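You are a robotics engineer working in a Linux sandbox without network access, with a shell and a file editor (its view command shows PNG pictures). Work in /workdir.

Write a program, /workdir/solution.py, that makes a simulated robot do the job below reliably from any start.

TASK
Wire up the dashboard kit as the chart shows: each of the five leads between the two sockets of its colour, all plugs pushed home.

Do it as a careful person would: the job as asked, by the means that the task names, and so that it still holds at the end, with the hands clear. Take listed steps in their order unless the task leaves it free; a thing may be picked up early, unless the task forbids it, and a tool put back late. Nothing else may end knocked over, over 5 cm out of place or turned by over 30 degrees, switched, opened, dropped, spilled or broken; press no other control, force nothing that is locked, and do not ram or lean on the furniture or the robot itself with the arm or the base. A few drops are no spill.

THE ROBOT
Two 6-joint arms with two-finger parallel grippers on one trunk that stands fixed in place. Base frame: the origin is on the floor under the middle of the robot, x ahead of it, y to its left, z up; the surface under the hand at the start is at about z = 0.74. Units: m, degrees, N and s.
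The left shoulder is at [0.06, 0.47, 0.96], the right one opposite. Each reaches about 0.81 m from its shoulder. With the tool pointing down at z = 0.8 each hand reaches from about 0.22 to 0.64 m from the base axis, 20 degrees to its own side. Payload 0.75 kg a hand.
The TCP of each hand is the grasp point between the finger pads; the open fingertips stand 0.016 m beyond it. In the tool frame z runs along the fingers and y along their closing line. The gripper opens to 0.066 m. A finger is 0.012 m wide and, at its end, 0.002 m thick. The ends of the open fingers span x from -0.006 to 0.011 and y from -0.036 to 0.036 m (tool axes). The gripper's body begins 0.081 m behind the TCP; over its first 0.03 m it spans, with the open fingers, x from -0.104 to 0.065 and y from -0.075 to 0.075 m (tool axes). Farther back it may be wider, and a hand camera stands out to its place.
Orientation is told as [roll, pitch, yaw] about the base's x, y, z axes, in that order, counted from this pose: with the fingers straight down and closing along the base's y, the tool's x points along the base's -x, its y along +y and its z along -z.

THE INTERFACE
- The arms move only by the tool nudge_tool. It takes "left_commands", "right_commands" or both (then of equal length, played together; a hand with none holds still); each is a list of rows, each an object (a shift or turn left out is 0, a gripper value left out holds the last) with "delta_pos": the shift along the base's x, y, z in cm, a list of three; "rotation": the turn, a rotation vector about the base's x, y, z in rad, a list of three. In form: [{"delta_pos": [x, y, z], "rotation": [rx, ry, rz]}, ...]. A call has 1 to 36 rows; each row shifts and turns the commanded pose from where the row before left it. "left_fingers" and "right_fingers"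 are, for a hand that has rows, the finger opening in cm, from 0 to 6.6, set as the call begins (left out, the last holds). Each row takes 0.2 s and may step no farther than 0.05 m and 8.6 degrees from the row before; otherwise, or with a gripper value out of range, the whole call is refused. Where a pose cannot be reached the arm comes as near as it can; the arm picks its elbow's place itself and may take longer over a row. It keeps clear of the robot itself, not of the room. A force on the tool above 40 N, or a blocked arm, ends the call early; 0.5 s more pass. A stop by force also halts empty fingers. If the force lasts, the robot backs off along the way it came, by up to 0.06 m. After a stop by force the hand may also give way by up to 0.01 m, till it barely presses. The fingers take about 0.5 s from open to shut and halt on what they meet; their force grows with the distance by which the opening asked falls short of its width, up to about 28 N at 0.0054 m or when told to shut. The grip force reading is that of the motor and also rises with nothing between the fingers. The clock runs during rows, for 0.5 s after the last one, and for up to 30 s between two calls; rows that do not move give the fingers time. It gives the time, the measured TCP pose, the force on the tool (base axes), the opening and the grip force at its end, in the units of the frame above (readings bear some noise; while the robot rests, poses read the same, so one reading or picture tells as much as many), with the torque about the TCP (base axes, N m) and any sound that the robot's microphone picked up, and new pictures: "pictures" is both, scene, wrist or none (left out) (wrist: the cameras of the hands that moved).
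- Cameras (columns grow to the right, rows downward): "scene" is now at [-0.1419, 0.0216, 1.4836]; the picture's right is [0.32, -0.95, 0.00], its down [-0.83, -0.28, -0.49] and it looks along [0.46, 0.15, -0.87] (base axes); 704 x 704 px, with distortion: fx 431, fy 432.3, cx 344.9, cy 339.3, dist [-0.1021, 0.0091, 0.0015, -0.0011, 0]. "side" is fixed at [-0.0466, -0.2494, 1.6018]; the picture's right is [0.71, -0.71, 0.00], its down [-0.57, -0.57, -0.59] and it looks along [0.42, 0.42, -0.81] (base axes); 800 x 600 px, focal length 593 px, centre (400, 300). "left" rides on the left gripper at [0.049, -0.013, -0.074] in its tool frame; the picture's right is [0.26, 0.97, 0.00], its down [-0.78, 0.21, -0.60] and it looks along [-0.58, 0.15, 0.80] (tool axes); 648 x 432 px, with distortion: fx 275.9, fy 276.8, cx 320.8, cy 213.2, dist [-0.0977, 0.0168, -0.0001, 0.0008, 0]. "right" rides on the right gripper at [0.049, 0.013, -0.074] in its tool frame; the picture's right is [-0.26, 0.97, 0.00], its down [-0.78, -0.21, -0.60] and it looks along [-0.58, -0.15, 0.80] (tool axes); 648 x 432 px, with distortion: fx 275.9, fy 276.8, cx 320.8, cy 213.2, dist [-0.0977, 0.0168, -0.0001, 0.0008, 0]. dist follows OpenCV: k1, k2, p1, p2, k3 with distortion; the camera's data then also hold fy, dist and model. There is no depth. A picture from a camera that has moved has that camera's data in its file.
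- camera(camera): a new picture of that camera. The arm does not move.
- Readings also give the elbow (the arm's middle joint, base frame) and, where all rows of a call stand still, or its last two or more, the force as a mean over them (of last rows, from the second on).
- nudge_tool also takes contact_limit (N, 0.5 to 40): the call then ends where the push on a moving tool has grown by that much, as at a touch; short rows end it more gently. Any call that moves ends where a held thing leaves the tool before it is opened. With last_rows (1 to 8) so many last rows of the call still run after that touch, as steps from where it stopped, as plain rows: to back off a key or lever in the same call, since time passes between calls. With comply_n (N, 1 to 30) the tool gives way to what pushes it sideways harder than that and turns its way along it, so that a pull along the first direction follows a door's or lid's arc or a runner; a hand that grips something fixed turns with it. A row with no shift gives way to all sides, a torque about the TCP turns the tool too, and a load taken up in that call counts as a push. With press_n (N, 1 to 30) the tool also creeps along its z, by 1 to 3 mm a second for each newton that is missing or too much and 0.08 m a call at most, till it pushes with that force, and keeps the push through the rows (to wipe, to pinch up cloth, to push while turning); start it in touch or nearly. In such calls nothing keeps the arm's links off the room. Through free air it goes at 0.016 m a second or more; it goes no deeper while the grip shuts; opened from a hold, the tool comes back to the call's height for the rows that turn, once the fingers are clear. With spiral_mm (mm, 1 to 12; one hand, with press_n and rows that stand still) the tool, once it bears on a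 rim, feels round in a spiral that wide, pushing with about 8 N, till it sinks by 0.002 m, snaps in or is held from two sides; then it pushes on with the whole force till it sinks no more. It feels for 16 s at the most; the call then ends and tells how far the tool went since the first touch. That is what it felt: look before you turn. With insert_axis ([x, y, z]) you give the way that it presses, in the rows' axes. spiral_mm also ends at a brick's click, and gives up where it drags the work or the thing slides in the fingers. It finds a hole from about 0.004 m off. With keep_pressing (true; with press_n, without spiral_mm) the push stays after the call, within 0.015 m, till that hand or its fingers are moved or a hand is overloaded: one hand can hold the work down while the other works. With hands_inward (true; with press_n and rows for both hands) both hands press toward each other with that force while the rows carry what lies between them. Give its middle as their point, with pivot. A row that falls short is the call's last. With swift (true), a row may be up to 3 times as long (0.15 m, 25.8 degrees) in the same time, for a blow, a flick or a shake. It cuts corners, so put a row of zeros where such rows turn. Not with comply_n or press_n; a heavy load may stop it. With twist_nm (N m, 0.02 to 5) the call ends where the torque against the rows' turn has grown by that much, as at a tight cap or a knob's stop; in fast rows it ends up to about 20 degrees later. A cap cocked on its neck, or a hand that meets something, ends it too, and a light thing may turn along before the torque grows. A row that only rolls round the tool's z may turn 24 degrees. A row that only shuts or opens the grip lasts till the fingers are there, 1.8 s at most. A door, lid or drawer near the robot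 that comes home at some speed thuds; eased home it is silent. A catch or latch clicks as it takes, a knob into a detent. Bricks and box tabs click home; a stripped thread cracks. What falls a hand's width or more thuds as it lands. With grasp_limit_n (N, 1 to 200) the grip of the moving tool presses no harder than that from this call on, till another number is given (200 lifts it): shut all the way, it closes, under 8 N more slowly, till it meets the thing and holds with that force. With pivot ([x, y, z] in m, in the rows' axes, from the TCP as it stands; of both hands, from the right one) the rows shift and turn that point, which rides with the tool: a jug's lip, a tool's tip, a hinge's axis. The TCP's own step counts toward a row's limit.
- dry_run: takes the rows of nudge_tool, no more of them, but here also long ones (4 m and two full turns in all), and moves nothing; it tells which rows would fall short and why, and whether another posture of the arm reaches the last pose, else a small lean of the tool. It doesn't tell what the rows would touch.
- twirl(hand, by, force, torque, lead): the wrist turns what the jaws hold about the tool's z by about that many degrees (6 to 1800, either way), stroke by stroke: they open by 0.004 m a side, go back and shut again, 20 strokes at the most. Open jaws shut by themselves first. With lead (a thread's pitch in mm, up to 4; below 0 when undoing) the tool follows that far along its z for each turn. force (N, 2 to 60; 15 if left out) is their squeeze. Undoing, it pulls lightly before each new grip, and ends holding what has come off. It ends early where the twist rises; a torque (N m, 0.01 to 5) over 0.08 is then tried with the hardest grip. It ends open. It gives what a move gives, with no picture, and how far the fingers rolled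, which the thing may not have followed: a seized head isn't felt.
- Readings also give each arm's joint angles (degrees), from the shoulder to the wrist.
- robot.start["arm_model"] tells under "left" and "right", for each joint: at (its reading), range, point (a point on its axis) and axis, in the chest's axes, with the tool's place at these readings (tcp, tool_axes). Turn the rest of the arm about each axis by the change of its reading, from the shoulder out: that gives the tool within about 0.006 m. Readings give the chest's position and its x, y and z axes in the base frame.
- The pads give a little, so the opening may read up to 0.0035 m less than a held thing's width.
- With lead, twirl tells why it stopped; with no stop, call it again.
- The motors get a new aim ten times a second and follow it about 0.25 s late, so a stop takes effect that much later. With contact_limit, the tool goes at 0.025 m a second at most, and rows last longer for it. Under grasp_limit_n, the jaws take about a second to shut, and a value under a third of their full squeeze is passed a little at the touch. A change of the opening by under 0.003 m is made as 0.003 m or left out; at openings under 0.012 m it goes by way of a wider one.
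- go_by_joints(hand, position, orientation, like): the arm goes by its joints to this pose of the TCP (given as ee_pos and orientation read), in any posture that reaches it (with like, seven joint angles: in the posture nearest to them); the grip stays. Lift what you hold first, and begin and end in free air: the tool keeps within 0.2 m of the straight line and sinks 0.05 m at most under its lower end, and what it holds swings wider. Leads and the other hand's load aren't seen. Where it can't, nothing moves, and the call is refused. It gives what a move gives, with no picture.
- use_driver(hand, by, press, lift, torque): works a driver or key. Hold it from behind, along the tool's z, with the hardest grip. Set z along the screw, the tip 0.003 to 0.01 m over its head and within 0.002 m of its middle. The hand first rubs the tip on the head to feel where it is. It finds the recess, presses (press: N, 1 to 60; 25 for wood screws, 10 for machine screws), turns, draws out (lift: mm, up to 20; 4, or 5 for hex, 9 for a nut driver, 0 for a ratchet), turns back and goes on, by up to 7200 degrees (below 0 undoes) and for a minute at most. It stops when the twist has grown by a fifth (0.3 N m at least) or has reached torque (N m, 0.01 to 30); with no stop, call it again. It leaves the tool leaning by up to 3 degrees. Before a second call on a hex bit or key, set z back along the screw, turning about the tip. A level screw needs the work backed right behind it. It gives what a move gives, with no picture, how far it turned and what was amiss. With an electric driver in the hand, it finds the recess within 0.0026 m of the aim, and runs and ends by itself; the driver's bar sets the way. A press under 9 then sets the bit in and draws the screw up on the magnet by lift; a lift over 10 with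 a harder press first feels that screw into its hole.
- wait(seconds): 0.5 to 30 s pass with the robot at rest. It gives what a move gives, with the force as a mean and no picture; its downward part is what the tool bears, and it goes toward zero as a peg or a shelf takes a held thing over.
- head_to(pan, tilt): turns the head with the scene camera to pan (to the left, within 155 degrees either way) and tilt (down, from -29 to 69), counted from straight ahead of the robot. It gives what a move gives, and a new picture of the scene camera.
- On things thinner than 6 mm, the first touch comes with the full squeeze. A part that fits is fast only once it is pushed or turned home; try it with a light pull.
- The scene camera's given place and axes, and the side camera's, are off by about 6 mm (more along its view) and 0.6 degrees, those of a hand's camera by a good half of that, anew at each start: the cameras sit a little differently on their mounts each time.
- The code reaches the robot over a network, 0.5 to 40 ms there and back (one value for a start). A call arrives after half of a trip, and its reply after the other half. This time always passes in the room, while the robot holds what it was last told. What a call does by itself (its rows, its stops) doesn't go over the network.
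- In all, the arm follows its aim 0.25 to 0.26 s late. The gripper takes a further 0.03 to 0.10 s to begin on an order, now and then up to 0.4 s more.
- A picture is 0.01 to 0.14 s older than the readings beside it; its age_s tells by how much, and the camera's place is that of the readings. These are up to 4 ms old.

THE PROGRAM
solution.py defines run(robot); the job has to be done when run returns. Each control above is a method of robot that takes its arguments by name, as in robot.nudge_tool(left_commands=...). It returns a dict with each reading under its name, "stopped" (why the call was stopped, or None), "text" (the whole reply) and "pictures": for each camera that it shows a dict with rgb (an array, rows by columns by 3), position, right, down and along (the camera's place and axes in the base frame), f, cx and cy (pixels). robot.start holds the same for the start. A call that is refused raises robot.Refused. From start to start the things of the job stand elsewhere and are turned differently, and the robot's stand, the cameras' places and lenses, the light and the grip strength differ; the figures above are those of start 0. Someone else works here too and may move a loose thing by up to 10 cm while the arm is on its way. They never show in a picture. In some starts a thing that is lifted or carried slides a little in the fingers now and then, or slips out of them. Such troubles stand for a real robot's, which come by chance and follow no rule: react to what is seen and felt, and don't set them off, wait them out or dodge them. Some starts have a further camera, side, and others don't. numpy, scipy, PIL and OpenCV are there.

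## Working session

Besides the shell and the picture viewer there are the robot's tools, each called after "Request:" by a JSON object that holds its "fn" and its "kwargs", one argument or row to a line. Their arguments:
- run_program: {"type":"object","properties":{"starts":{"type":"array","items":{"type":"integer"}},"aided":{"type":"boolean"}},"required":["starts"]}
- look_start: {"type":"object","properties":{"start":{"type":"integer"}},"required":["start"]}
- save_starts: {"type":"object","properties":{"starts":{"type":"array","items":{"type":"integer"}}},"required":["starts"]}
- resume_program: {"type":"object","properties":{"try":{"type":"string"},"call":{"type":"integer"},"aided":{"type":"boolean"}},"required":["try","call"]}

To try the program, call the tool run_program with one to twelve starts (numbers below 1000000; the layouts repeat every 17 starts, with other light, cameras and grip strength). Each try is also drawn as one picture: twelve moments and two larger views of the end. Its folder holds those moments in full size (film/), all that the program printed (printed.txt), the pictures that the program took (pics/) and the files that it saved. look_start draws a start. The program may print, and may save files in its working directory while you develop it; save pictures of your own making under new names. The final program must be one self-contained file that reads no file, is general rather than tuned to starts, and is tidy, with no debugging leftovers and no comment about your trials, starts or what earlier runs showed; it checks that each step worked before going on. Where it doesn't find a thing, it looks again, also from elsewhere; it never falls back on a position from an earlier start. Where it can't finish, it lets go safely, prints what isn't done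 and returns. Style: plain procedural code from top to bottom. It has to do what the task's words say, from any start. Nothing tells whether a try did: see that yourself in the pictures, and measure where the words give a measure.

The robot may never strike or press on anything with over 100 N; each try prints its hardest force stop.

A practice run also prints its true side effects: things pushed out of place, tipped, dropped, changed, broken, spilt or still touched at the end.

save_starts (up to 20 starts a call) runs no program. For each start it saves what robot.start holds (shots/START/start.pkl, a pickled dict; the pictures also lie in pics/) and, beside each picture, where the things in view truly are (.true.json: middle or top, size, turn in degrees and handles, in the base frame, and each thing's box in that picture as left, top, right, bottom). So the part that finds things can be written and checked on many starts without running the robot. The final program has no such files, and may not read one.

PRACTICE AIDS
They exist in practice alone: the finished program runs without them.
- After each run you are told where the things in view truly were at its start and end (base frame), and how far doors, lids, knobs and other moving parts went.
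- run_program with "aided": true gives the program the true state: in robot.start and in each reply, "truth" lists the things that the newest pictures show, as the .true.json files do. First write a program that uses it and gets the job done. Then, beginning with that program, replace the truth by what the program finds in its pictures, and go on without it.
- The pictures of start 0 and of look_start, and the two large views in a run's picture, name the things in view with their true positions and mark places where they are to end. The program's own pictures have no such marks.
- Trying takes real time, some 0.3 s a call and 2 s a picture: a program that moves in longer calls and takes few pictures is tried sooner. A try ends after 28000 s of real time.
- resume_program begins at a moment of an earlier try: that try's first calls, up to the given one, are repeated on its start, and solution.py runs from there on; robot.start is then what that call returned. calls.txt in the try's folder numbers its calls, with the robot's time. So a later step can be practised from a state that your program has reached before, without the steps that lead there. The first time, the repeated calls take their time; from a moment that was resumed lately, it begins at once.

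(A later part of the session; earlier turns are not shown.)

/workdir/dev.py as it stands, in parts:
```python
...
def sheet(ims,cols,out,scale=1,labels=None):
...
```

```bash
cd /workdir && cat src/0_head.py src/a_geom.py src/b_image.py && cat fitfing.py && cat ba0.py
```

```text
import cv2
import numpy as np
from numpy.linalg import inv, norm
from scipy.spatial.transform import Rotation

MM = 0.001
# ---------------------------------------------------------------- geometry

def frame(R=np.eye(3), t=(0, 0, 0)):
    T = np.eye(4)
    T[:3, :3], T[:3, 3] = R, t
    return T


def apply(T, X):
    return np.asarray(X, float) @ T[:3, :3].T + T[:3, 3]


def skew(v):
    return np.array([[0, -v[2], v[1]], [v[2], 0, -v[0]], [-v[1], v[0], 0]])


def turn(rotvec):
    return Rotation.from_rotvec(rotvec).as_matrix()


def rotvec(R):
    return Rotation.from_matrix(R).as_rotvec()


def euler(roll, pitch, yaw):
    return Rotation.from_euler("xyz", [roll, pitch, yaw], degrees=True).as_matrix()


def screw_factor(w):
    a, K = max(norm(w), 1e-4), skew(w)
    return np.eye(3) + (1 - np.cos(a)) / a ** 2 * K + (a - np.sin(a)) / a ** 3 * K @ K


def twist_to_frame(x):
    """A twist is (rotation vector, shift)."""
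    return frame(turn(x[:3]), screw_factor(x[:3]) @ x[3:])


def frame_to_twist(T):
    w = rotvec(T[:3, :3])
    return np.r_[w, np.linalg.solve(screw_factor(w), T[:3, 3])]


def adjoint(T):
    R = T[:3, :3]
    return np.block([[R, np.zeros((3, 3))], [skew(T[:3, 3]) @ R, R]])


def spread(degrees, millimetres):
    """Covariance of a twist from its standard deviations."""
    return np.diag(np.r_[np.radians(degrees) * np.ones(3), MM * np.ones(3) * millimetres] ** 2)


def heading(T):
    return np.degrees(np.arctan2(T[1, 0], T[0, 0]))


def wrap(degrees):
    return (degrees + 180) % 360 - 180


# ---------------------------------------------------------------- pictures

def prepare(picture):
    """The picture with a smoothed copy and the camera's pose as the robot reads it."""
    axes = np.column_stack([picture["right"], picture["down"], picture["along"]])
    pose = frame(Rotation.from_matrix(axes).as_matrix(), picture["position"])
    smooth = cv2.GaussianBlur(np.asarray(picture["rgb"], np.float32), (0, 0), 0.7)
    return dict(picture, pose=pose, image=smooth, hidden=np.zeros(smooth.shape[:2], np.float32))


def project(pic, X):
    """Pixels of points that are given in the camera's frame."""
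    z = np.maximum(X[..., 2], 1e-3)
    x, y = X[..., 0] / z, X[..., 1] / z
    k1, k2, p1, p2, k3 = pic.get("dist", np.zeros(5))
    r = np.minimum(x * x + y * y, 3.0)
    s = 1 + r * (k1 + r * (k2 + r * k3))
    u = x * s + 2 * p1 * x * y + p2 * (r + 2 * x * x)
    v = y * s + 2 * p2 * x * y + p1 * (r + 2 * y * y)
    return np.stack([pic["f"] * u + pic["cx"], pic.get("fy", pic["f"]) * v + pic["cy"]], -1)


def sample(image, uv, outside=0.0):
    grid = np.clip(uv, -50, 2000).astype(np.float32).reshape(-1, uv.shape[-2], 2)
    values = cv2.remap(image, grid, None, cv2.INTER_LINEAR, borderValue=(outside,) * 3)
    return values.reshape(uv.shape[:-1] + image.shape[2:])


def visible(pic, uv):
    return sample(pic["hidden"], uv, outside=1.0) < 0.01


def paint_hull(pic, mask, X, margin):
    hull = cv2.convexHull(np.clip(project(pic, X), -2000, 2000).round().astype(np.int32))
    cv2.fillConvexPoly(mask, hull, 1.0)
    if margin:
        cv2.polylines(mask, [hull], True, 1.0, 2 * margin)


def outline(pic, parts, T, spacing=3.0):
    """Points on the silhouette of convex parts at pose T in the camera's frame:
    their places in the parts' own frame, outward normals in the picture, and part numbers."""
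    hulls, found = [], []
    for part in parts:
        uv = project(pic, apply(T, part)).astype(np.float32)
        order = cv2.convexHull(uv, returnPoints=False)[:, 0]
        hulls.append((part[order], uv[order]))
    for number, (corners, uv) in enumerate(hulls):
        sides = np.roll(uv, -1, 0) - uv
        lengths = norm(sides, axis=1) + 1e-9
        ends = np.cumsum(lengths)
        along = np.arange(0.01, ends[-1], max(spacing, ends[-1] / 300))
        k = np.minimum(np.searchsorted(ends, along), len(ends) - 1)
        share = ((ends[k] - along) / lengths[k])[:, None]
        X = corners[k] * share + np.roll(corners, -1, 0)[k] * (1 - share)
        normals = np.c_[sides[k, 1], -sides[k, 0]] / lengths[k, None]
        probe = project(pic, apply(T, X)) + 1.5 * normals
        keep = np.ones(len(X), bool)
        for other, (_, ring) in enumerate(hulls):
            if other != number:
                edge, arm = np.roll(ring, -1, 0) - ring, probe[:, None] - ring
                keep &= (edge[:, 0] * arm[..., 1] - edge[:, 1] * arm[..., 0]).min(1) < 0
        found.append((X[keep], normals[keep], np.full(keep.sum(), number)))
    return [np.concatenate(column) for column in zip(*found)]


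def edge_profiles(pic, uv, normals, reach, contrast):
    """Edge strength at offsets along each normal. contrast rates the colours inside and outside."""
    offsets = np.arange(-reach - 1.5, reach + 1.51, 0.5)
    places = uv[:, None] + offsets[:, None] * normals[:, None]
    colours = sample(pic["image"], places)
    free = visible(pic, places)
    strength = contrast(colours[:, :-4], colours[:, 4:])
    return offsets[2:-2], strength, free[:, :-4] & free[:, 4:]


def find_edges(pic, uv, normals, reach, contrast):
    """The best edge near each point: its pixel and a weight, 0 where there is none."""
    offsets, strength, free = edge_profiles(pic, uv, normals, reach, contrast)
    middle = strength[:, 1:-1]
    peak = (middle >= strength[:, :-2]) & (middle > strength[:, 2:]) & free[:, 1:-1]
    rating = peak * np.maximum(middle, 0) * np.exp(-0.5 * (offsets[1:-1] / reach) ** 2)
    k, rows = rating.argmax(1) + 1, np.arange(len(uv))
    a, b, c = strength[rows, k - 1], strength[rows, k], strength[rows, k + 1]
    shift = offsets[k] + 0.25 * np.clip((c - a) / np.maximum(2 * b - a - c, 1e-6), -1, 1)
    return uv + shift[:, None] * normals, np.clip(b - 0.5, 0, 1) * (rating.max(1) > 0)


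def fit_pose(pic, T0, covariance, contour, reaches, start=None):
    """Fit the pose of a model in the camera's frame to edges, given a guess T0 and its covariance.
    contour(T) gives model points, picture normals and the contrast to look for.
    Returns the pose, the information gained, and how well each visible model point was matched."""
    prior = inv(covariance)
    T = T0 if start is None else start
    gained, X, matched = np.zeros((6, 6)), np.zeros((0, 3)), np.zeros(0)
    steps = [twist_to_frame(1e-5 * e) for e in np.eye(6)]
    for reach in reaches:
        X, normals, contrast = contour(T)
        if len(X) == 0:
            return T, np.zeros((6, 6)), X, np.zeros(0)
        uv = project(pic, apply(T, X))
        edges, weight = find_edges(pic, uv, normals, reach, contrast)
        scale = max(0.5, reach / 4)
        for _ in range(3):
            now = project(pic, apply(T, X))
            miss = ((edges - now) * normals).sum(1)
            J = np.stack([((project(pic, apply(T @ s, X)) - now) * normals).sum(1) for s in steps], 1) / 1e-5
            matched = weight / (1 + (miss / scale) ** 2)
            weighted = J.T * matched / (1.6 * scale) ** 2
            gained = weighted @ J
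            x = frame_to_twist(inv(T0) @ T)
            T = T @ twist_to_frame(np.linalg.solve(gained + prior, weighted @ miss - prior @ x))
        seen = visible(pic, uv)
        X, matched = X[seen], matched[seen]
    return T, gained, X, matched


def search_pose(pic, T0, covariance, contour, rounds=6, count=500):
    """Look among poses drawn round T0 for the one whose outline lies best on edges."""
    random = np.random.default_rng(0)
    root = np.linalg.cholesky(covariance)
    X, normals, contrast = contour(T0)
    if len(X) < 8:
        return T0
    uv = project(pic, apply(T0, X))
    J = np.stack([((project(pic, apply(T0 @ twist_to_frame(1e-3 * x), X)) - uv) * normals).sum(1)
                  for x in root.T], 1) / 1e-3
    reach = int(np.clip(3 * norm(J, axis=1).max(), 4, 30))
    offsets, strength, free = edge_profiles(pic, uv, normals, reach, contrast)
    strength = np.where(free, np.tanh(np.maximum(strength, 0) / 2), 0.15).astype(np.float32)
    pool, rows = np.zeros((1, 6)), np.arange(len(X))
    for k in range(rounds):
        width = 0.6 ** k
        blurred = cv2.GaussianBlur(strength, (0, 0), 0.4 * reach * width ** 1.5 + 0.5, sigmaY=0.01)
        pool = np.r_[pool, pool[random.integers(len(pool), size=count)] + width * random.normal(size=(count, 6))]
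        index = np.clip(np.round((pool @ J.T - offsets[0]) * 2).astype(int), 0, len(offsets) - 1)
        score = blurred[rows, index].mean(1) - 0.003 * width * (pool ** 2).sum(1)
        pool = pool[np.argsort(-score)[:20]]
    return T0 @ twist_to_frame(root @ pool[0])


import dev,glob,pickle
exec(''.join(open('src/'+f).read() for f in('0_head.py','a_geom.py','b_image.py')))
from scipy.optimize import least_squares
np.set_printoptions(precision=2,suppress=True,linewidth=200)
def wedge(m):
    x0,x1,zt,th,xf,xr,yr,xk,dy=m
    return np.array([[x0,0,zt],[x1,0,zt],[x0,th,zt],[x1,th,zt],[xf,0,-62],[xk,0,-48],[xr,yr,-40],[xf,18,-62]])*MM+[0,dy*MM,0]
def parts(m,gap): w=wedge(m)+[0,gap/2,0];return [w,w*[1,-1,1]]
def dark(a,b):
    a,b=a.max(-1),b.max(-1);return 6*np.log((b+15)/(a+15))*(a<130)
def contour_of(pic,m,gap):
    def c(T):
        X,n,k=outline(pic,parts(m,gap),T);keep=X[:,2]>-0.035;return X[keep],n[keep],dark
    return c
V=[]
def add(r,h,f,key):
    pic=prepare(dev.load(f));P,R=dev.pose(r,h);V.append(dict(pic=pic,gap=r[h+'_finger_gap'],T0=inv(pic['pose'])@frame(R,P),key=(key,h)))
for s in range(17):
    r=pickle.load(open(f'shots/{s}/start.pkl','rb'))
    for h in('left','right'): add(r,h,f'shots/{s}/pics/000_{h}',s)
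L=pickle.load(open('runs/004_start11/log.pkl','rb'))
for h in('left','right'):
  fs=sorted(glob.glob(f'runs/004_start11/pics/*_{h}.png'));rs=[r for n,r in L if h in r.get('pictures',{})]
  for f,r in list(zip(fs,rs))[1::3]: add(r,h,f[:-4],11)
m=np.array([-4,7,15,2,-9,20.5,21.5,25,0.])
cov=spread(.4,3)
for it in range(4):
    for v in V:
        c=contour_of(v['pic'],m,v['gap']);T=v.get('T')
        if T is None: T=search_pose(v['pic'],v['T0'],cov,c)
        v['T'],_,X,mt=fit_pose(v['pic'],v['T0'],cov,c,(4,3,2),T);v['q']=mt.mean()
    keys=sorted({v['key'] for v in V});obs=[]
    for v in V:
        X,n,k=outline(v['pic'],parts(m,v['gap']),v['T']);kp=X[:,2]>-.035;X,n,k=X[kp],n[kp],k[kp]
        e,w=find_edges(v['pic'],project(v['pic'],apply(v['T'],X)),n,3,dark)
        D=[]
        from scipy.optimize import nnls
        W=np.array([nnls(np.r_[parts(m,v['gap'])[kk].T*1000,np.ones((1,8))*100],np.r_[x*1000,100])[0] for x,kk in zip(X,k)])
        obs.append((W,k,e,n,w))
    def res(z):
        out=[]
        for v,(W,k,e,n,w) in zip(V,obs):
            P=np.array(parts(z[:9],v['gap']));X=np.einsum('ij,ijk->ik',W,P[k]);x=z[9:].reshape(-1,6)[keys.index(v['key'])]
            r=((project(v['pic'],apply(v['T0']@twist_to_frame(x*[.007,.007,.007,.002,.002,.002]),X))-e)*n).sum(1)
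            out.append(w*np.sign(r)*np.sqrt(np.log1p((r/.7)**2)))
        return np.concatenate(out+[z[9:]])
    z=np.r_[m,np.concatenate([np.mean([frame_to_twist(inv(v['T0'])@v['T']) for v in V if v['key']==k and v['gap']>.03],0)/[.007,.007,.007,.002,.002,.002] for k in keys])]
    for j in range(3):
        r=res(z);Jm=np.stack([(res(z+1e-4*e)-r)/1e-4 for e in np.eye(len(z))],1);z=z-np.linalg.solve(Jm.T@Jm+1e-3*np.eye(len(z)),Jm.T@r)
    m=z[:9];print(m,np.mean([v['q'] for v in V]),z[9:].reshape(-1,6).std(0)*[.4,.4,.4,2,2,2])
print(np.array([v['q'] for v in V]))
print(np.array([frame_to_twist(inv(v['T0'])@v['T'])[3:]*1000 for v in V if v['key']==(11,'left')]).T)
from dev import *
from scipy.optimize import least_squares
from scipy.ndimage import map_coordinates
def classes(rgb):
    f=cv2.GaussianBlur(rgb,(0,0),0.7).astype(np.float32);r,g,b=f[...,0],f[...,1],f[...,2];s=r+g+b+20
    return dict(y=((g-b)/s>0.24)&(g>0.68*r)&(r>g)&(r>70),b=((b-r)/s>0.12)&(b>50),g=((g-r)/s>0.12)&((g-b)/s>0.08)&(g>45),r=((r-g)/s>0.3)&(r>60)&(g<1.4*b+8),
      p=((r-g)/s>0.1)&((b-g)/s>0.0)&(r>100)&((r-g)/s<0.26),w=(g>85)&(abs(r-g)/s<0.07)&((r-b)/s<0.13))
def quads(p):
    out=[];rgb=p['rgb'];K,D=KD(p)
    for c,m in classes(rgb).items():
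        m=cv2.morphologyEx(m.astype(np.uint8),cv2.MORPH_OPEN,np.ones((2,2)))
        cs,hi=cv2.findContours(m,cv2.RETR_CCOMP,cv2.CHAIN_APPROX_NONE)
        for k,cn in enumerate(cs):
            if hi[0,k,3]>=0 or not 250<cv2.contourArea(cn)<9000: continue
            q=cv2.approxPolyDP(cv2.convexHull(cn),0.035*cv2.arcLength(cn,True),True)
            if len(q)!=4 or cv2.contourArea(cn)<0.92*cv2.contourArea(cv2.convexHull(cn)):continue
            q=q[:,0].astype(float)-0.5
            if q.min()<5 or q[:,0].max()>rgb.shape[1]-6 or q[:,1].max()>rgb.shape[0]-6: continue
            ce=q.mean(0);lines=[];ok=True
            for it in range(2):
              lines=[]
              for i in range(4):
                a,b=q[i],q[(i+1)%4];t=(b-a)/np.linalg.norm(b-a);n=np.array([t[1],-t[0]]);n*=np.sign(n@(a-ce))
                P=a+np.linspace(.15,.85,12)[:,None]*(b-a);o=np.arange(-3,3.01,.25)
                S=P[:,None]+o[None,:,None]*n
                V=np.stack([map_coordinates(rgb[...,j].astype(float),[S[...,1],S[...,0]],order=1) for j in range(3)],-1)
                I,O=V[:,:3].mean(1),V[:,-3:].mean(1);d=I-O
                w=((V-O[:,None])*d[:,None]).sum(-1)/(d*d).sum(-1)[:,None]
                e=np.trapezoid(w,o,axis=1)-3
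                E=P+e[:,None]*n
                U=cv2.undistortPoints(E.reshape(-1,1,2),K,D).reshape(-1,2)
                c0=U.mean(0);v=np.linalg.svd(U-c0)[2][1]
                if it and np.abs((U-c0)@v).max()*p['f']>0.45: ok=False
                lines.append(np.r_[v,-v@c0])
              N=np.array([np.cross(lines[i-1],lines[i]) for i in range(4)]);N=N/N[:,2:]
              q=cv2.projectPoints(N,np.zeros(3),np.zeros(3),K,D)[0].reshape(-1,2)
            if ok: out.append((c,q,hi[0,k,2]>=0))
    return out
if __name__=='__main__':
  for run in ('runs/003_start0','runs/003_start5','runs/003_start11'):
    for f in sorted(glob.glob(run+'/pics/*[lr]*[ft][t].png')+glob.glob(run+'/pics/*right.png'))[1:]:
        p=load(f[:-4]);s=''
        if 15<int(f.split('/')[-1][:3])<44: continue
        for c,q,hole in quads(p):
            if not hole: continue
            r=rays(p,q);X=p['position']+r*((0.51-p['position'][0])/r[:,0])[:,None]
            s+=f' {c} y{X[:,1].mean():.3f} z{X[:,2].mean():.3f} w{np.sort(X[:,1])@[-.5,-.5,.5,.5]*1000:.1f} h{np.sort(X[:,2])@[-.5,-.5,.5,.5]*1000:.1f} |'
        print(f[9:-4],s)
```

View /workdir/start0/pics/000_scene.png

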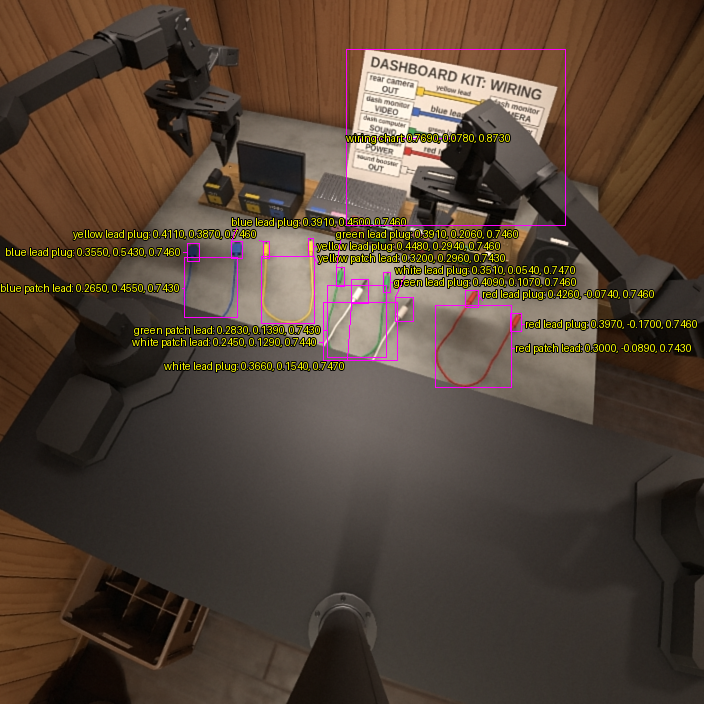

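```bash
cd /workdir && ls runs/004_start11/pics | grep png | tr '\n' ' ' && cat runs/004_start11/out.txt | cut -c1-220 | head -70; ls runs/005_start11/pics | grep png | tr '\n' ' '
```

```text
000_left.png 000_right.png 000_scene.png 000_side.png 004_left.png 005_left.png 006_left.png 007_left.png 008_left.png 010_left.png 011_left.png 016_left.png 016_scene.png 018_left.png 019_left.png 020_left.png 021_left.png 023_left.png 024_left.png 025_left.png 030_left.png 030_scene.png 032_left.png 033_left.png 034_left.png 036_left.png 037_left.png 038_left.png 039_left.png 044_left.png 044_scene.png 048_right.png 049_right.png 050_right.png 051_right.png 052_right.png 054_right.png 055_right.png 060_right.png 060_scene.png 063_right.png 064_right.png 065_right.png 066_right.png 068_right.png 069_right.png 070_right.png 075_right.png 075_scene.png right [ 0.33 -0.35  0.97] err [0.2 1.2 5.5] [0.6 1.  0.5] [5.4, 2.5, 1.6] 3.2 None [26.5, -14.7, 0.0, 122.7, -3.8, 63.7, 27.4] 0.0659
left [0.429 0.515 0.84 ] err [-2.4 -1.6  4. ] [-0.2 -0.4 -0. ] [0.4, -0.3, 3.0] 5.4 None [-9.2, 10.9, 0.0, 121.6, 7.2, 38.3, -30.4] 0.04
left [0.429 0.515 0.79 ] err [-0.9 -0.8  5.4] [-0.2 -0.5  0.1] [2.0, -0.6, 2.5] 6.3 None [-9.3, 18.3, 0.0, 123.1, 9.3, 29.5, -33.0] 0.04
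left [0.429 0.515 0.77 ] err [-0.2 -0.9  5.1] [-0.4 -0.5  0.1] [0.4, -0.1, 2.3] 7.0 None [-9.3, 21.6, 0.0, 123.3, 10.6, 26.0, -34.4] 0.04
left [0.429 0.515 0.755] err [-0.6 -1.   4. ] [-0.4 -0.5  0.2] [1.0, 1.4, 3.3] 7.7 None [-9.3, 24.3, 0.0, 123.4, 11.7, 23.2, -35.6] 0.04
left [0.429 0.515 0.755] err [-0.8 -0.9  3.2] [-0.3 -0.4  0.2] [-0.9, -0.3, 3.7] 9.5 None [-9.3, 24.4, 0.0, 123.4, 11.8, 23.2, -35.7] 0.02
left [0.429 0.515 0.81 ] err [ -9.5  -2.1 -12. ] [-0.6  1.7  0. ] [-1.9, -0.3, -5.4] 10.4 None [-9.3, 17.5, 0.0, 123.3, 8.6, 32.2, -32.3] 0.02
left [0.43  0.395 0.81 ] err [-4.4  1.4 -2.4] [0.1 0.6 0. ] [-4.2, 1.6, -1.0] 12.0 None [12.5, 16.7, 0.0, 122.1, -4.0, 32.1, 15.7] 0.02
left [0.45  0.395 0.785] err [-5.6 -0.4  1.8] [0.1 0.4 0.2] [-4.5, 0.5, 1.1] 12.9 None [12.2, 22.2, 0.0, 118.3, -4.2, 30.2, 15.8] 0.02
left [0.43  0.395 0.81 ] err [-2.2  1.1 -8.7] [0.3 1.  0. ] [5.4, 0.3, -4.4] 13.8 None [12.5, 18.1, 0.0, 121.3, -4.2, 31.9, 15.9] 0.02
left [0.4   0.395 0.758] err [ 5.4 -3.6 10.7] [-0.3 -1.5  0. ] [-0.3, -3.2, 19.3] 14.9 None [14.2, 20.2, 0.0, 128.4, -7.2, 20.3, 20.8] 0.02
left [0.4   0.395 0.758] err [ 6.4 -4.7 11.3] [-0.3 -1.8  0. ] [0.8, 0.4, 3.8] 17.5 None [14.4, 20.2, 0.0, 128.5, -7.6, 20.0, 21.4] 0.0301
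left [0.4   0.395 0.83 ] err [-8.5  1.4 -9.5] [ 0.5  1.5 -0. ] [-0.7, -0.1, -4.3] 18.6 None [14.0, 10.7, 0.0, 128.2, -4.6, 33.2, 17.6] 0.0301
left [0.42  0.411 0.84 ] err [-5.7 -0.3 -1.6] [ 0.1  0.2 -0.4] [-4.5, -0.3, -0.4] 19.8 None [11.8, 10.5, 0.0, 123.6, -7.0, 37.3, 29.6] 0.04
left [0.42  0.411 0.79 ] err [ 0.4 -0.9  5.3] [ 0.1 -0.5 -0.1] [1.9, 0.4, 2.4] 20.7 None [11.8, 17.5, 0.0, 124.4, -8.9, 28.8, 32.1] 0.04
left [0.42  0.411 0.77 ] err [-0.1 -1.   5.3] [ 0.1 -0.5 -0. ] [1.4, 0.5, 3.6] 21.4 None [11.8, 20.8, 0.0, 124.8, -10.2, 25.2, 33.6] 0.04
left [0.42  0.411 0.755] err [-0.1 -0.7  4.9] [ 0.1 -0.5 -0. ] [1.6, -0.4, 2.1] 22.1 None [11.8, 23.4, 0.0, 124.9, -11.3, 22.6, 34.8] 0.04
left [0.42  0.411 0.755] err [ 0.3 -0.2  4.4] [ 0.3 -0.8 -0.1] [1.3, -0.2, 7.5] 23.9 None [11.8, 23.5, 0.0, 125.0, -12.2, 22.3, 35.6] 0.0106
left [0.42  0.411 0.81 ] err [ -8.1   2.1 -13.2] [0.8 1.4 0.1] [-0.2, 2.0, -5.2] 24.8 None [11.8, 16.9, 0.0, 124.8, -9.0, 31.1, 32.1] 0.0106
left [0.43  0.455 0.81 ] err [-8.7 -1.3 -9.4] [ 0.   1.6 -0.2] [-1.7, -0.5, -3.4] 25.9 None [2.8, 16.6, 0.0, 124.1, -0.8, 30.9, 3.2] 0.0106
left [0.45  0.455 0.785] err [-7.6 -0.4  0.4] [-0.1  0.4 -0.1] [-4.7, 0.7, 1.7] 26.8 None [2.4, 21.2, 0.0, 120.6, -0.5, 28.6, 2.7] 0.0106
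left [0.43  0.455 0.81 ] err [-3.6  0.7 -7.9] [-0.1  0.9 -0.1] [5.2, -0.3, -4.2] 27.8 None [2.4, 16.8, 0.0, 123.5, -0.5, 30.7, 2.7] 0.0104
left [0.4   0.455 0.758] err [0.7 0.7 6.5] [-0.2 -0.5 -0. ] [0.8, -0.1, 2.8] 28.9 None [2.6, 19.8, 0.0, 130.8, -0.7, 18.9, 3.1] 0.0104
left [0.4   0.455 0.758] err [-0.1  0.7  4.6] [-0.1 -0.6 -0. ] [-0.2, 0.0, 2.3] 30.2 None [2.6, 20.0, 0.0, 131.1, -1.2, 18.3, 3.6] 0.0304
left [0.4   0.455 0.83 ] err [-8.5  1.5 -9.7] [0.  1.5 0. ] [-0.6, -0.6, -4.0] 31.3 None [2.6, 9.4, 0.0, 130.1, -0.8, 32.0, 3.2] 0.0304
left [0.448 0.103 0.84 ] err [-2.9  4.9 -3.5] [ 0.5 -0.1 -0.2] [-5.9, 6.4, 0.8] 34.2 None [46.2, 38.5, 0.0, 76.1, -9.2, 59.4, 53.2] 0.0403
left [0.448 0.103 0.79 ] err [-0.8  2.5  1.8] [ 0.3 -0.3 -0.1] [1.6, -1.3, 2.1] 35.1 None [46.3, 43.1, 0.0, 76.9, -9.8, 53.8, 54.4] 0.0403
left [0.448 0.103 0.77 ] err [-0.4  2.1  1.4] [ 0.3 -0.4 -0. ] [1.6, -0.5, 2.0] 35.9 None [46.3, 45.4, 0.0, 77.0, -10.2, 51.5, 55.1] 0.0403
left [0.448 0.103 0.755] err [-0.4  1.9  3.8] [ 0.2 -0.4 -0.1] [-1.7, 1.3, 9.6] 36.6 None [46.3, 46.8, 0.0, 77.0, -10.4, 50.1, 55.4] 0.04
left [0.448 0.103 0.755] err [-0.7 -1.2  3.6] [-0.2 -0.8 -0.1] [-0.3, -1.1, 9.5] 38.3 None [46.5, 46.8, 0.0, 77.0, -10.6, 49.5, 55.8] 0.0106
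left [0.448 0.103 0.81 ] err [ -7.3   7.2 -25.2] [ 2.   1.  -0.1] [2.0, -2.2, -4.8] 39.2 None [46.5, 43.7, 0.0, 77.1, -10.1, 55.2, 54.7] 0.0106
left [0.43  0.155 0.81 ] err [ -7.4   2.9 -18. ] [1.6 1.2 0.2] [5.5, -5.6, -3.8] 40.1 None [43.7, 35.1, 0.0, 92.3, -9.8, 47.8, 50.0] 0.0106
left [0.45  0.155 0.785] err [-7.1  3.  -2.1] [0.7 0.1 0.1] [-4.9, 4.9, 1.8] 41.1 None [42.0, 37.7, 0.0, 89.5, -9.8, 46.3, 48.4] 0.0106
left [0.43  0.155 0.81 ] err [ -4.1   4.5 -18.8] [1.3 0.8 0. ] [5.0, -5.6, -3.1] 42.0 None [43.3, 35.1, 0.0, 92.4, -9.8, 47.1, 49.5] 0.0106
left [0.4   0.155 0.758] err [-0.8  1.5  2.6] [ 0.1 -0.6  0.1] [0.6, 0.0, 2.7] 43.1 None [46.0, 35.7, 0.0, 99.2, -12.3, 38.4, 55.3] 0.0106
left [0.4   0.155 0.758] err [-1.7  2.3  0.8] [ 0.2 -0.4  0.1] [-2.0, 2.6, 3.9] 44.4 None [46.1, 35.9, 0.0, 99.3, -12.3, 38.4, 55.4] 0.0296
left [0.4   0.155 0.83 ] err [ -7.    8.  -20.3] [ 1.9  1.1 -0.1] [-0.2, 0.6, -3.3] 45.5 None [46.0, 29.4, 0.0, 98.6, -10.4, 47.6, 52.5] 0.0296
left [0.35 0.4  0.9 ] err [-0.4 -2.7 -4.1] [0.2 0.3 0. ] [5.5, -2.0, -1.1] 47.9 None [15.1, -4.7, 0.0, 129.0, -1.8, 51.3, 16.1] 0.0296
right [ 0.3675 -0.0453  0.837 ] err [-2.1 -3.9  5.8] [ 0.1 -0.3  0.8] [-3.8, -7.9, 0.6] 50.9 None [61.5, 38.3, 0.0, 77.0, -22.3, 63.0, 90.7] 0.04
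right [ 0.3675 -0.0453  0.787 ] err [-0.4 -1.2 13.2] [ 0.7 -0.6  0.1] [2.6, 2.7, 2.4] 51.8 None [61.5, 42.7, 0.0, 77.9, -23.7, 57.8, 94.0] 0.04
right [ 0.3675 -0.0453  0.767 ] err [-0.7 -1.7 12.7] [ 0.7 -0.6  0.1] [1.8, 1.7, 0.8] 52.5 None [61.5, 44.9, 0.0, 78.2, -24.4, 55.5, 95.3] 0.04
right [ 0.3675 -0.0453  0.752 ] err [-0.7 -2.  11.7] [ 0.6 -0.5  0.3] [0.7, 1.8, 2.2] 53.3 None [61.5, 46.7, 0.0, 78.2, -25.0, 53.9, 96.0] 0.04
right [ 0.3675 -0.0453  0.752 ] err [-0.4 -1.5 10.8] [ 0.6 -0.8  0.7] [1.8, 3.9, 9.0] 55.0 None [61.6, 46.7, 0.0, 78.4, -25.2, 53.5, 95.9] 0.0128
right [ 0.3675 -0.0453  0.807 ] err [ -4.9  -9.3 -14.5] [-1.7  0.6  0.5] [-0.9, -0.7, -2.3] 55.9 None [61.6, 43.3, 0.0, 78.4, -23.5, 59.0, 93.1] 0.0126
right [ 0.43 -0.09  0.81] err [ -5.2  -6.2 -10. ] [-1.2  1.2  0.3] [5.3, 6.8, -3.1] 57.2 None [51.5, 38.7, 0.0, 85.3, -21.2, 46.9, 64.3] 0.0126
right [ 0.45  -0.09   0.785] err [-4.2 -7.1  7.7] [-0.   0.3  0.6] [-5.2, -5.0, 1.9] 58.2 None [49.5, 40.8, 0.0, 83.2, -21.1, 44.8, 62.4] 0.0126
right [ 0.43 -0.09  0.81] err [-1.9 -5.8 -8.3] [-0.7  0.9  0.8] [5.0, 5.9, -2.9] 59.1 None [51.1, 38.5, 0.0, 85.4, -21.0, 46.2, 63.6] 0.0126
right [ 0.4   -0.09   0.758] err [ 0.1 -2.2 12.6] [ 0.8 -0.3  0.3] [1.7, 1.3, 2.7] 60.2 None [54.1, 39.2, 0.0, 91.7, -25.5, 38.9, 72.5] 0.0126
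right [ 0.4   -0.09   0.758] err [-1.1 -2.8 10.6] [ 0.9 -0.2  0.2] [-0.3, 1.1, 1.9] 61.5 None [54.2, 39.3, 0.0, 92.1, -25.6, 38.5, 72.9] 0.0298
right [ 0.4  -0.09  0.83] err [ -5.4  -8.3 -12.3] [-1.1  1.3  0.3] [-1.0, -1.4, -4.0] 62.6 None [54.2, 33.6, 0.0, 90.9, -21.5, 47.2, 67.2] 0.0298
left [0.35 0.4  0.9 ] err [-2.4 -0.7 -3.3] [0.2 0.4 0.2] [3.0, -0.5, -1.1] 63.4 None [14.7, -5.1, 0.0, 129.3, -1.7, 51.5, 15.9] 0.0296
right [ 0.42  -0.102  0.836] err [-4.3 -3.7  7.2] [ 0.3 -0.3  0.8] [-4.5, -6.2, 0.0] 64.9 None [53.2, 35.0, 0.0, 82.9, -22.9, 58.5, 86.8] 0.0397
right [ 0.42  -0.102  0.786] err [-2.3 -0.9 13.6] [ 0.7 -0.5  0.4] [1.7, 2.2, 1.7] 65.8 None [53.2, 39.9, 0.0, 83.5, -24.4, 53.2, 90.0] 0.0397
right [ 0.42  -0.102  0.766] err [-2.2 -1.  12.6] [ 0.7 -0.6  0.3] [1.4, 1.5, 1.7] 66.5 None [53.2, 42.3, 0.0, 83.6, -25.3, 51.1, 91.5] 0.0397
right [ 0.42  -0.102  0.751] err [-2.5 -0.8 11.5] [ 0.6 -0.5  0.3] [0.9, 0.9, 1.8] 67.3 None [53.2, 44.1, 0.0, 83.6, -25.9, 49.4, 92.5] 0.0397
right [ 0.42  -0.102  0.751] err [-2.1 -0.6 11.4] [ 0.5 -0.8  0.6] [0.1, 0.6, 7.2] 73.6 None [53.3, 44.2, 0.0, 83.6, -26.5, 49.3, 92.8] 0.0182
right [ 0.42  -0.102  0.806] err [ -7.6  -7.1 -14. ] [-1.5  1.   0.6] [-2.0, -1.2, -3.4] 74.5 None [53.3, 40.7, 0.0, 83.5, -24.1, 54.9, 89.1] 0.0104
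right [ 0.43 -0.15  0.81] err [-5.4 -4.  -6.1] [-0.8  1.2  0.2] [4.9, 6.5, -2.4] 76.2 None [46.7, 31.4, 0.0, 98.4, -22.3, 39.7, 62.3] 0.0104
right [ 0.45  -0.15   0.785] err [-6.6 -4.7  7.3] [0.3 0.3 0.3] [-4.8, -4.5, 2.6] 77.1 None [44.8, 34.1, 0.0, 96.4, -22.5, 37.2, 61.1] 0.0104
right [ 0.43 -0.15  0.81] err [-2.5 -3.8 -5.7] [-0.4  0.7  0.7] [5.2, 4.6, -3.5] 78.0 None [46.4, 31.4, 0.0, 98.5, -22.5, 38.9, 61.8] 0.0104
right [ 0.4   -0.15   0.758] err [ 0.6 -0.3 13.9] [ 1.  -0.3  0.3] [1.5, 2.1, 2.2] 79.1 None [49.4, 32.9, 0.0, 104.4, -28.6, 31.6, 72.4] 0.0104
right [ 0.4   -0.15   0.758] err [-0.7 -0.6 12.6] [ 0.8 -0.2  0.7] [-0.7, 0.2, 1.6] 80.4 None [49.4, 32.9, 0.0, 104.6, -28.6, 31.5, 71.9] 0.0304
right [ 0.4  -0.15  0.83] err [-6.6 -7.7 -7.6] [-1.   1.4  0.5] [-0.6, -1.5, -4.6] 81.6 None [49.4, 25.8, 0.0, 104.0, -22.6, 40.7, 64.8] 0.0304
000_left.png 000_right.png 000_scene.png 000_side.png 009_left.png 010_left.png 011_left.png 012_left.png 013_left.png 014_left.png 015_left.png 017_left.png 018_left.png 019_left.png 026_left.png 028_left.png 029_left.png 030_left.png 031_left.png 032_left.png 034_left.png 036_left.png 037_left.png 038_left.png 045_left.png 047_left.png 048_left.png 049_left.png 050_left.png 051_left.png 052_left.png 054_left.png 055_left.png 056_left.png 065_right.png 066_right.png 067_right.png 068_right.png 069_right.png 071_right.png 072_right.png 073_right.png 074_right.png 076_right.png 
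```

```bash
cd /workdir && python -c "
from dev import *
fs=sorted(glob.glob('runs/004_start11/pics/*.png'))
fs=[f for f in fs if 'left' in f or 'right' in f]
print(len(fs))
sheet([cv2.imread(f)[:,:,::-1] for f in fs[:20]],4,'tmp/a.png',0.7,[f[-13:] for f in fs[:20]])
"
```

```text
42
```

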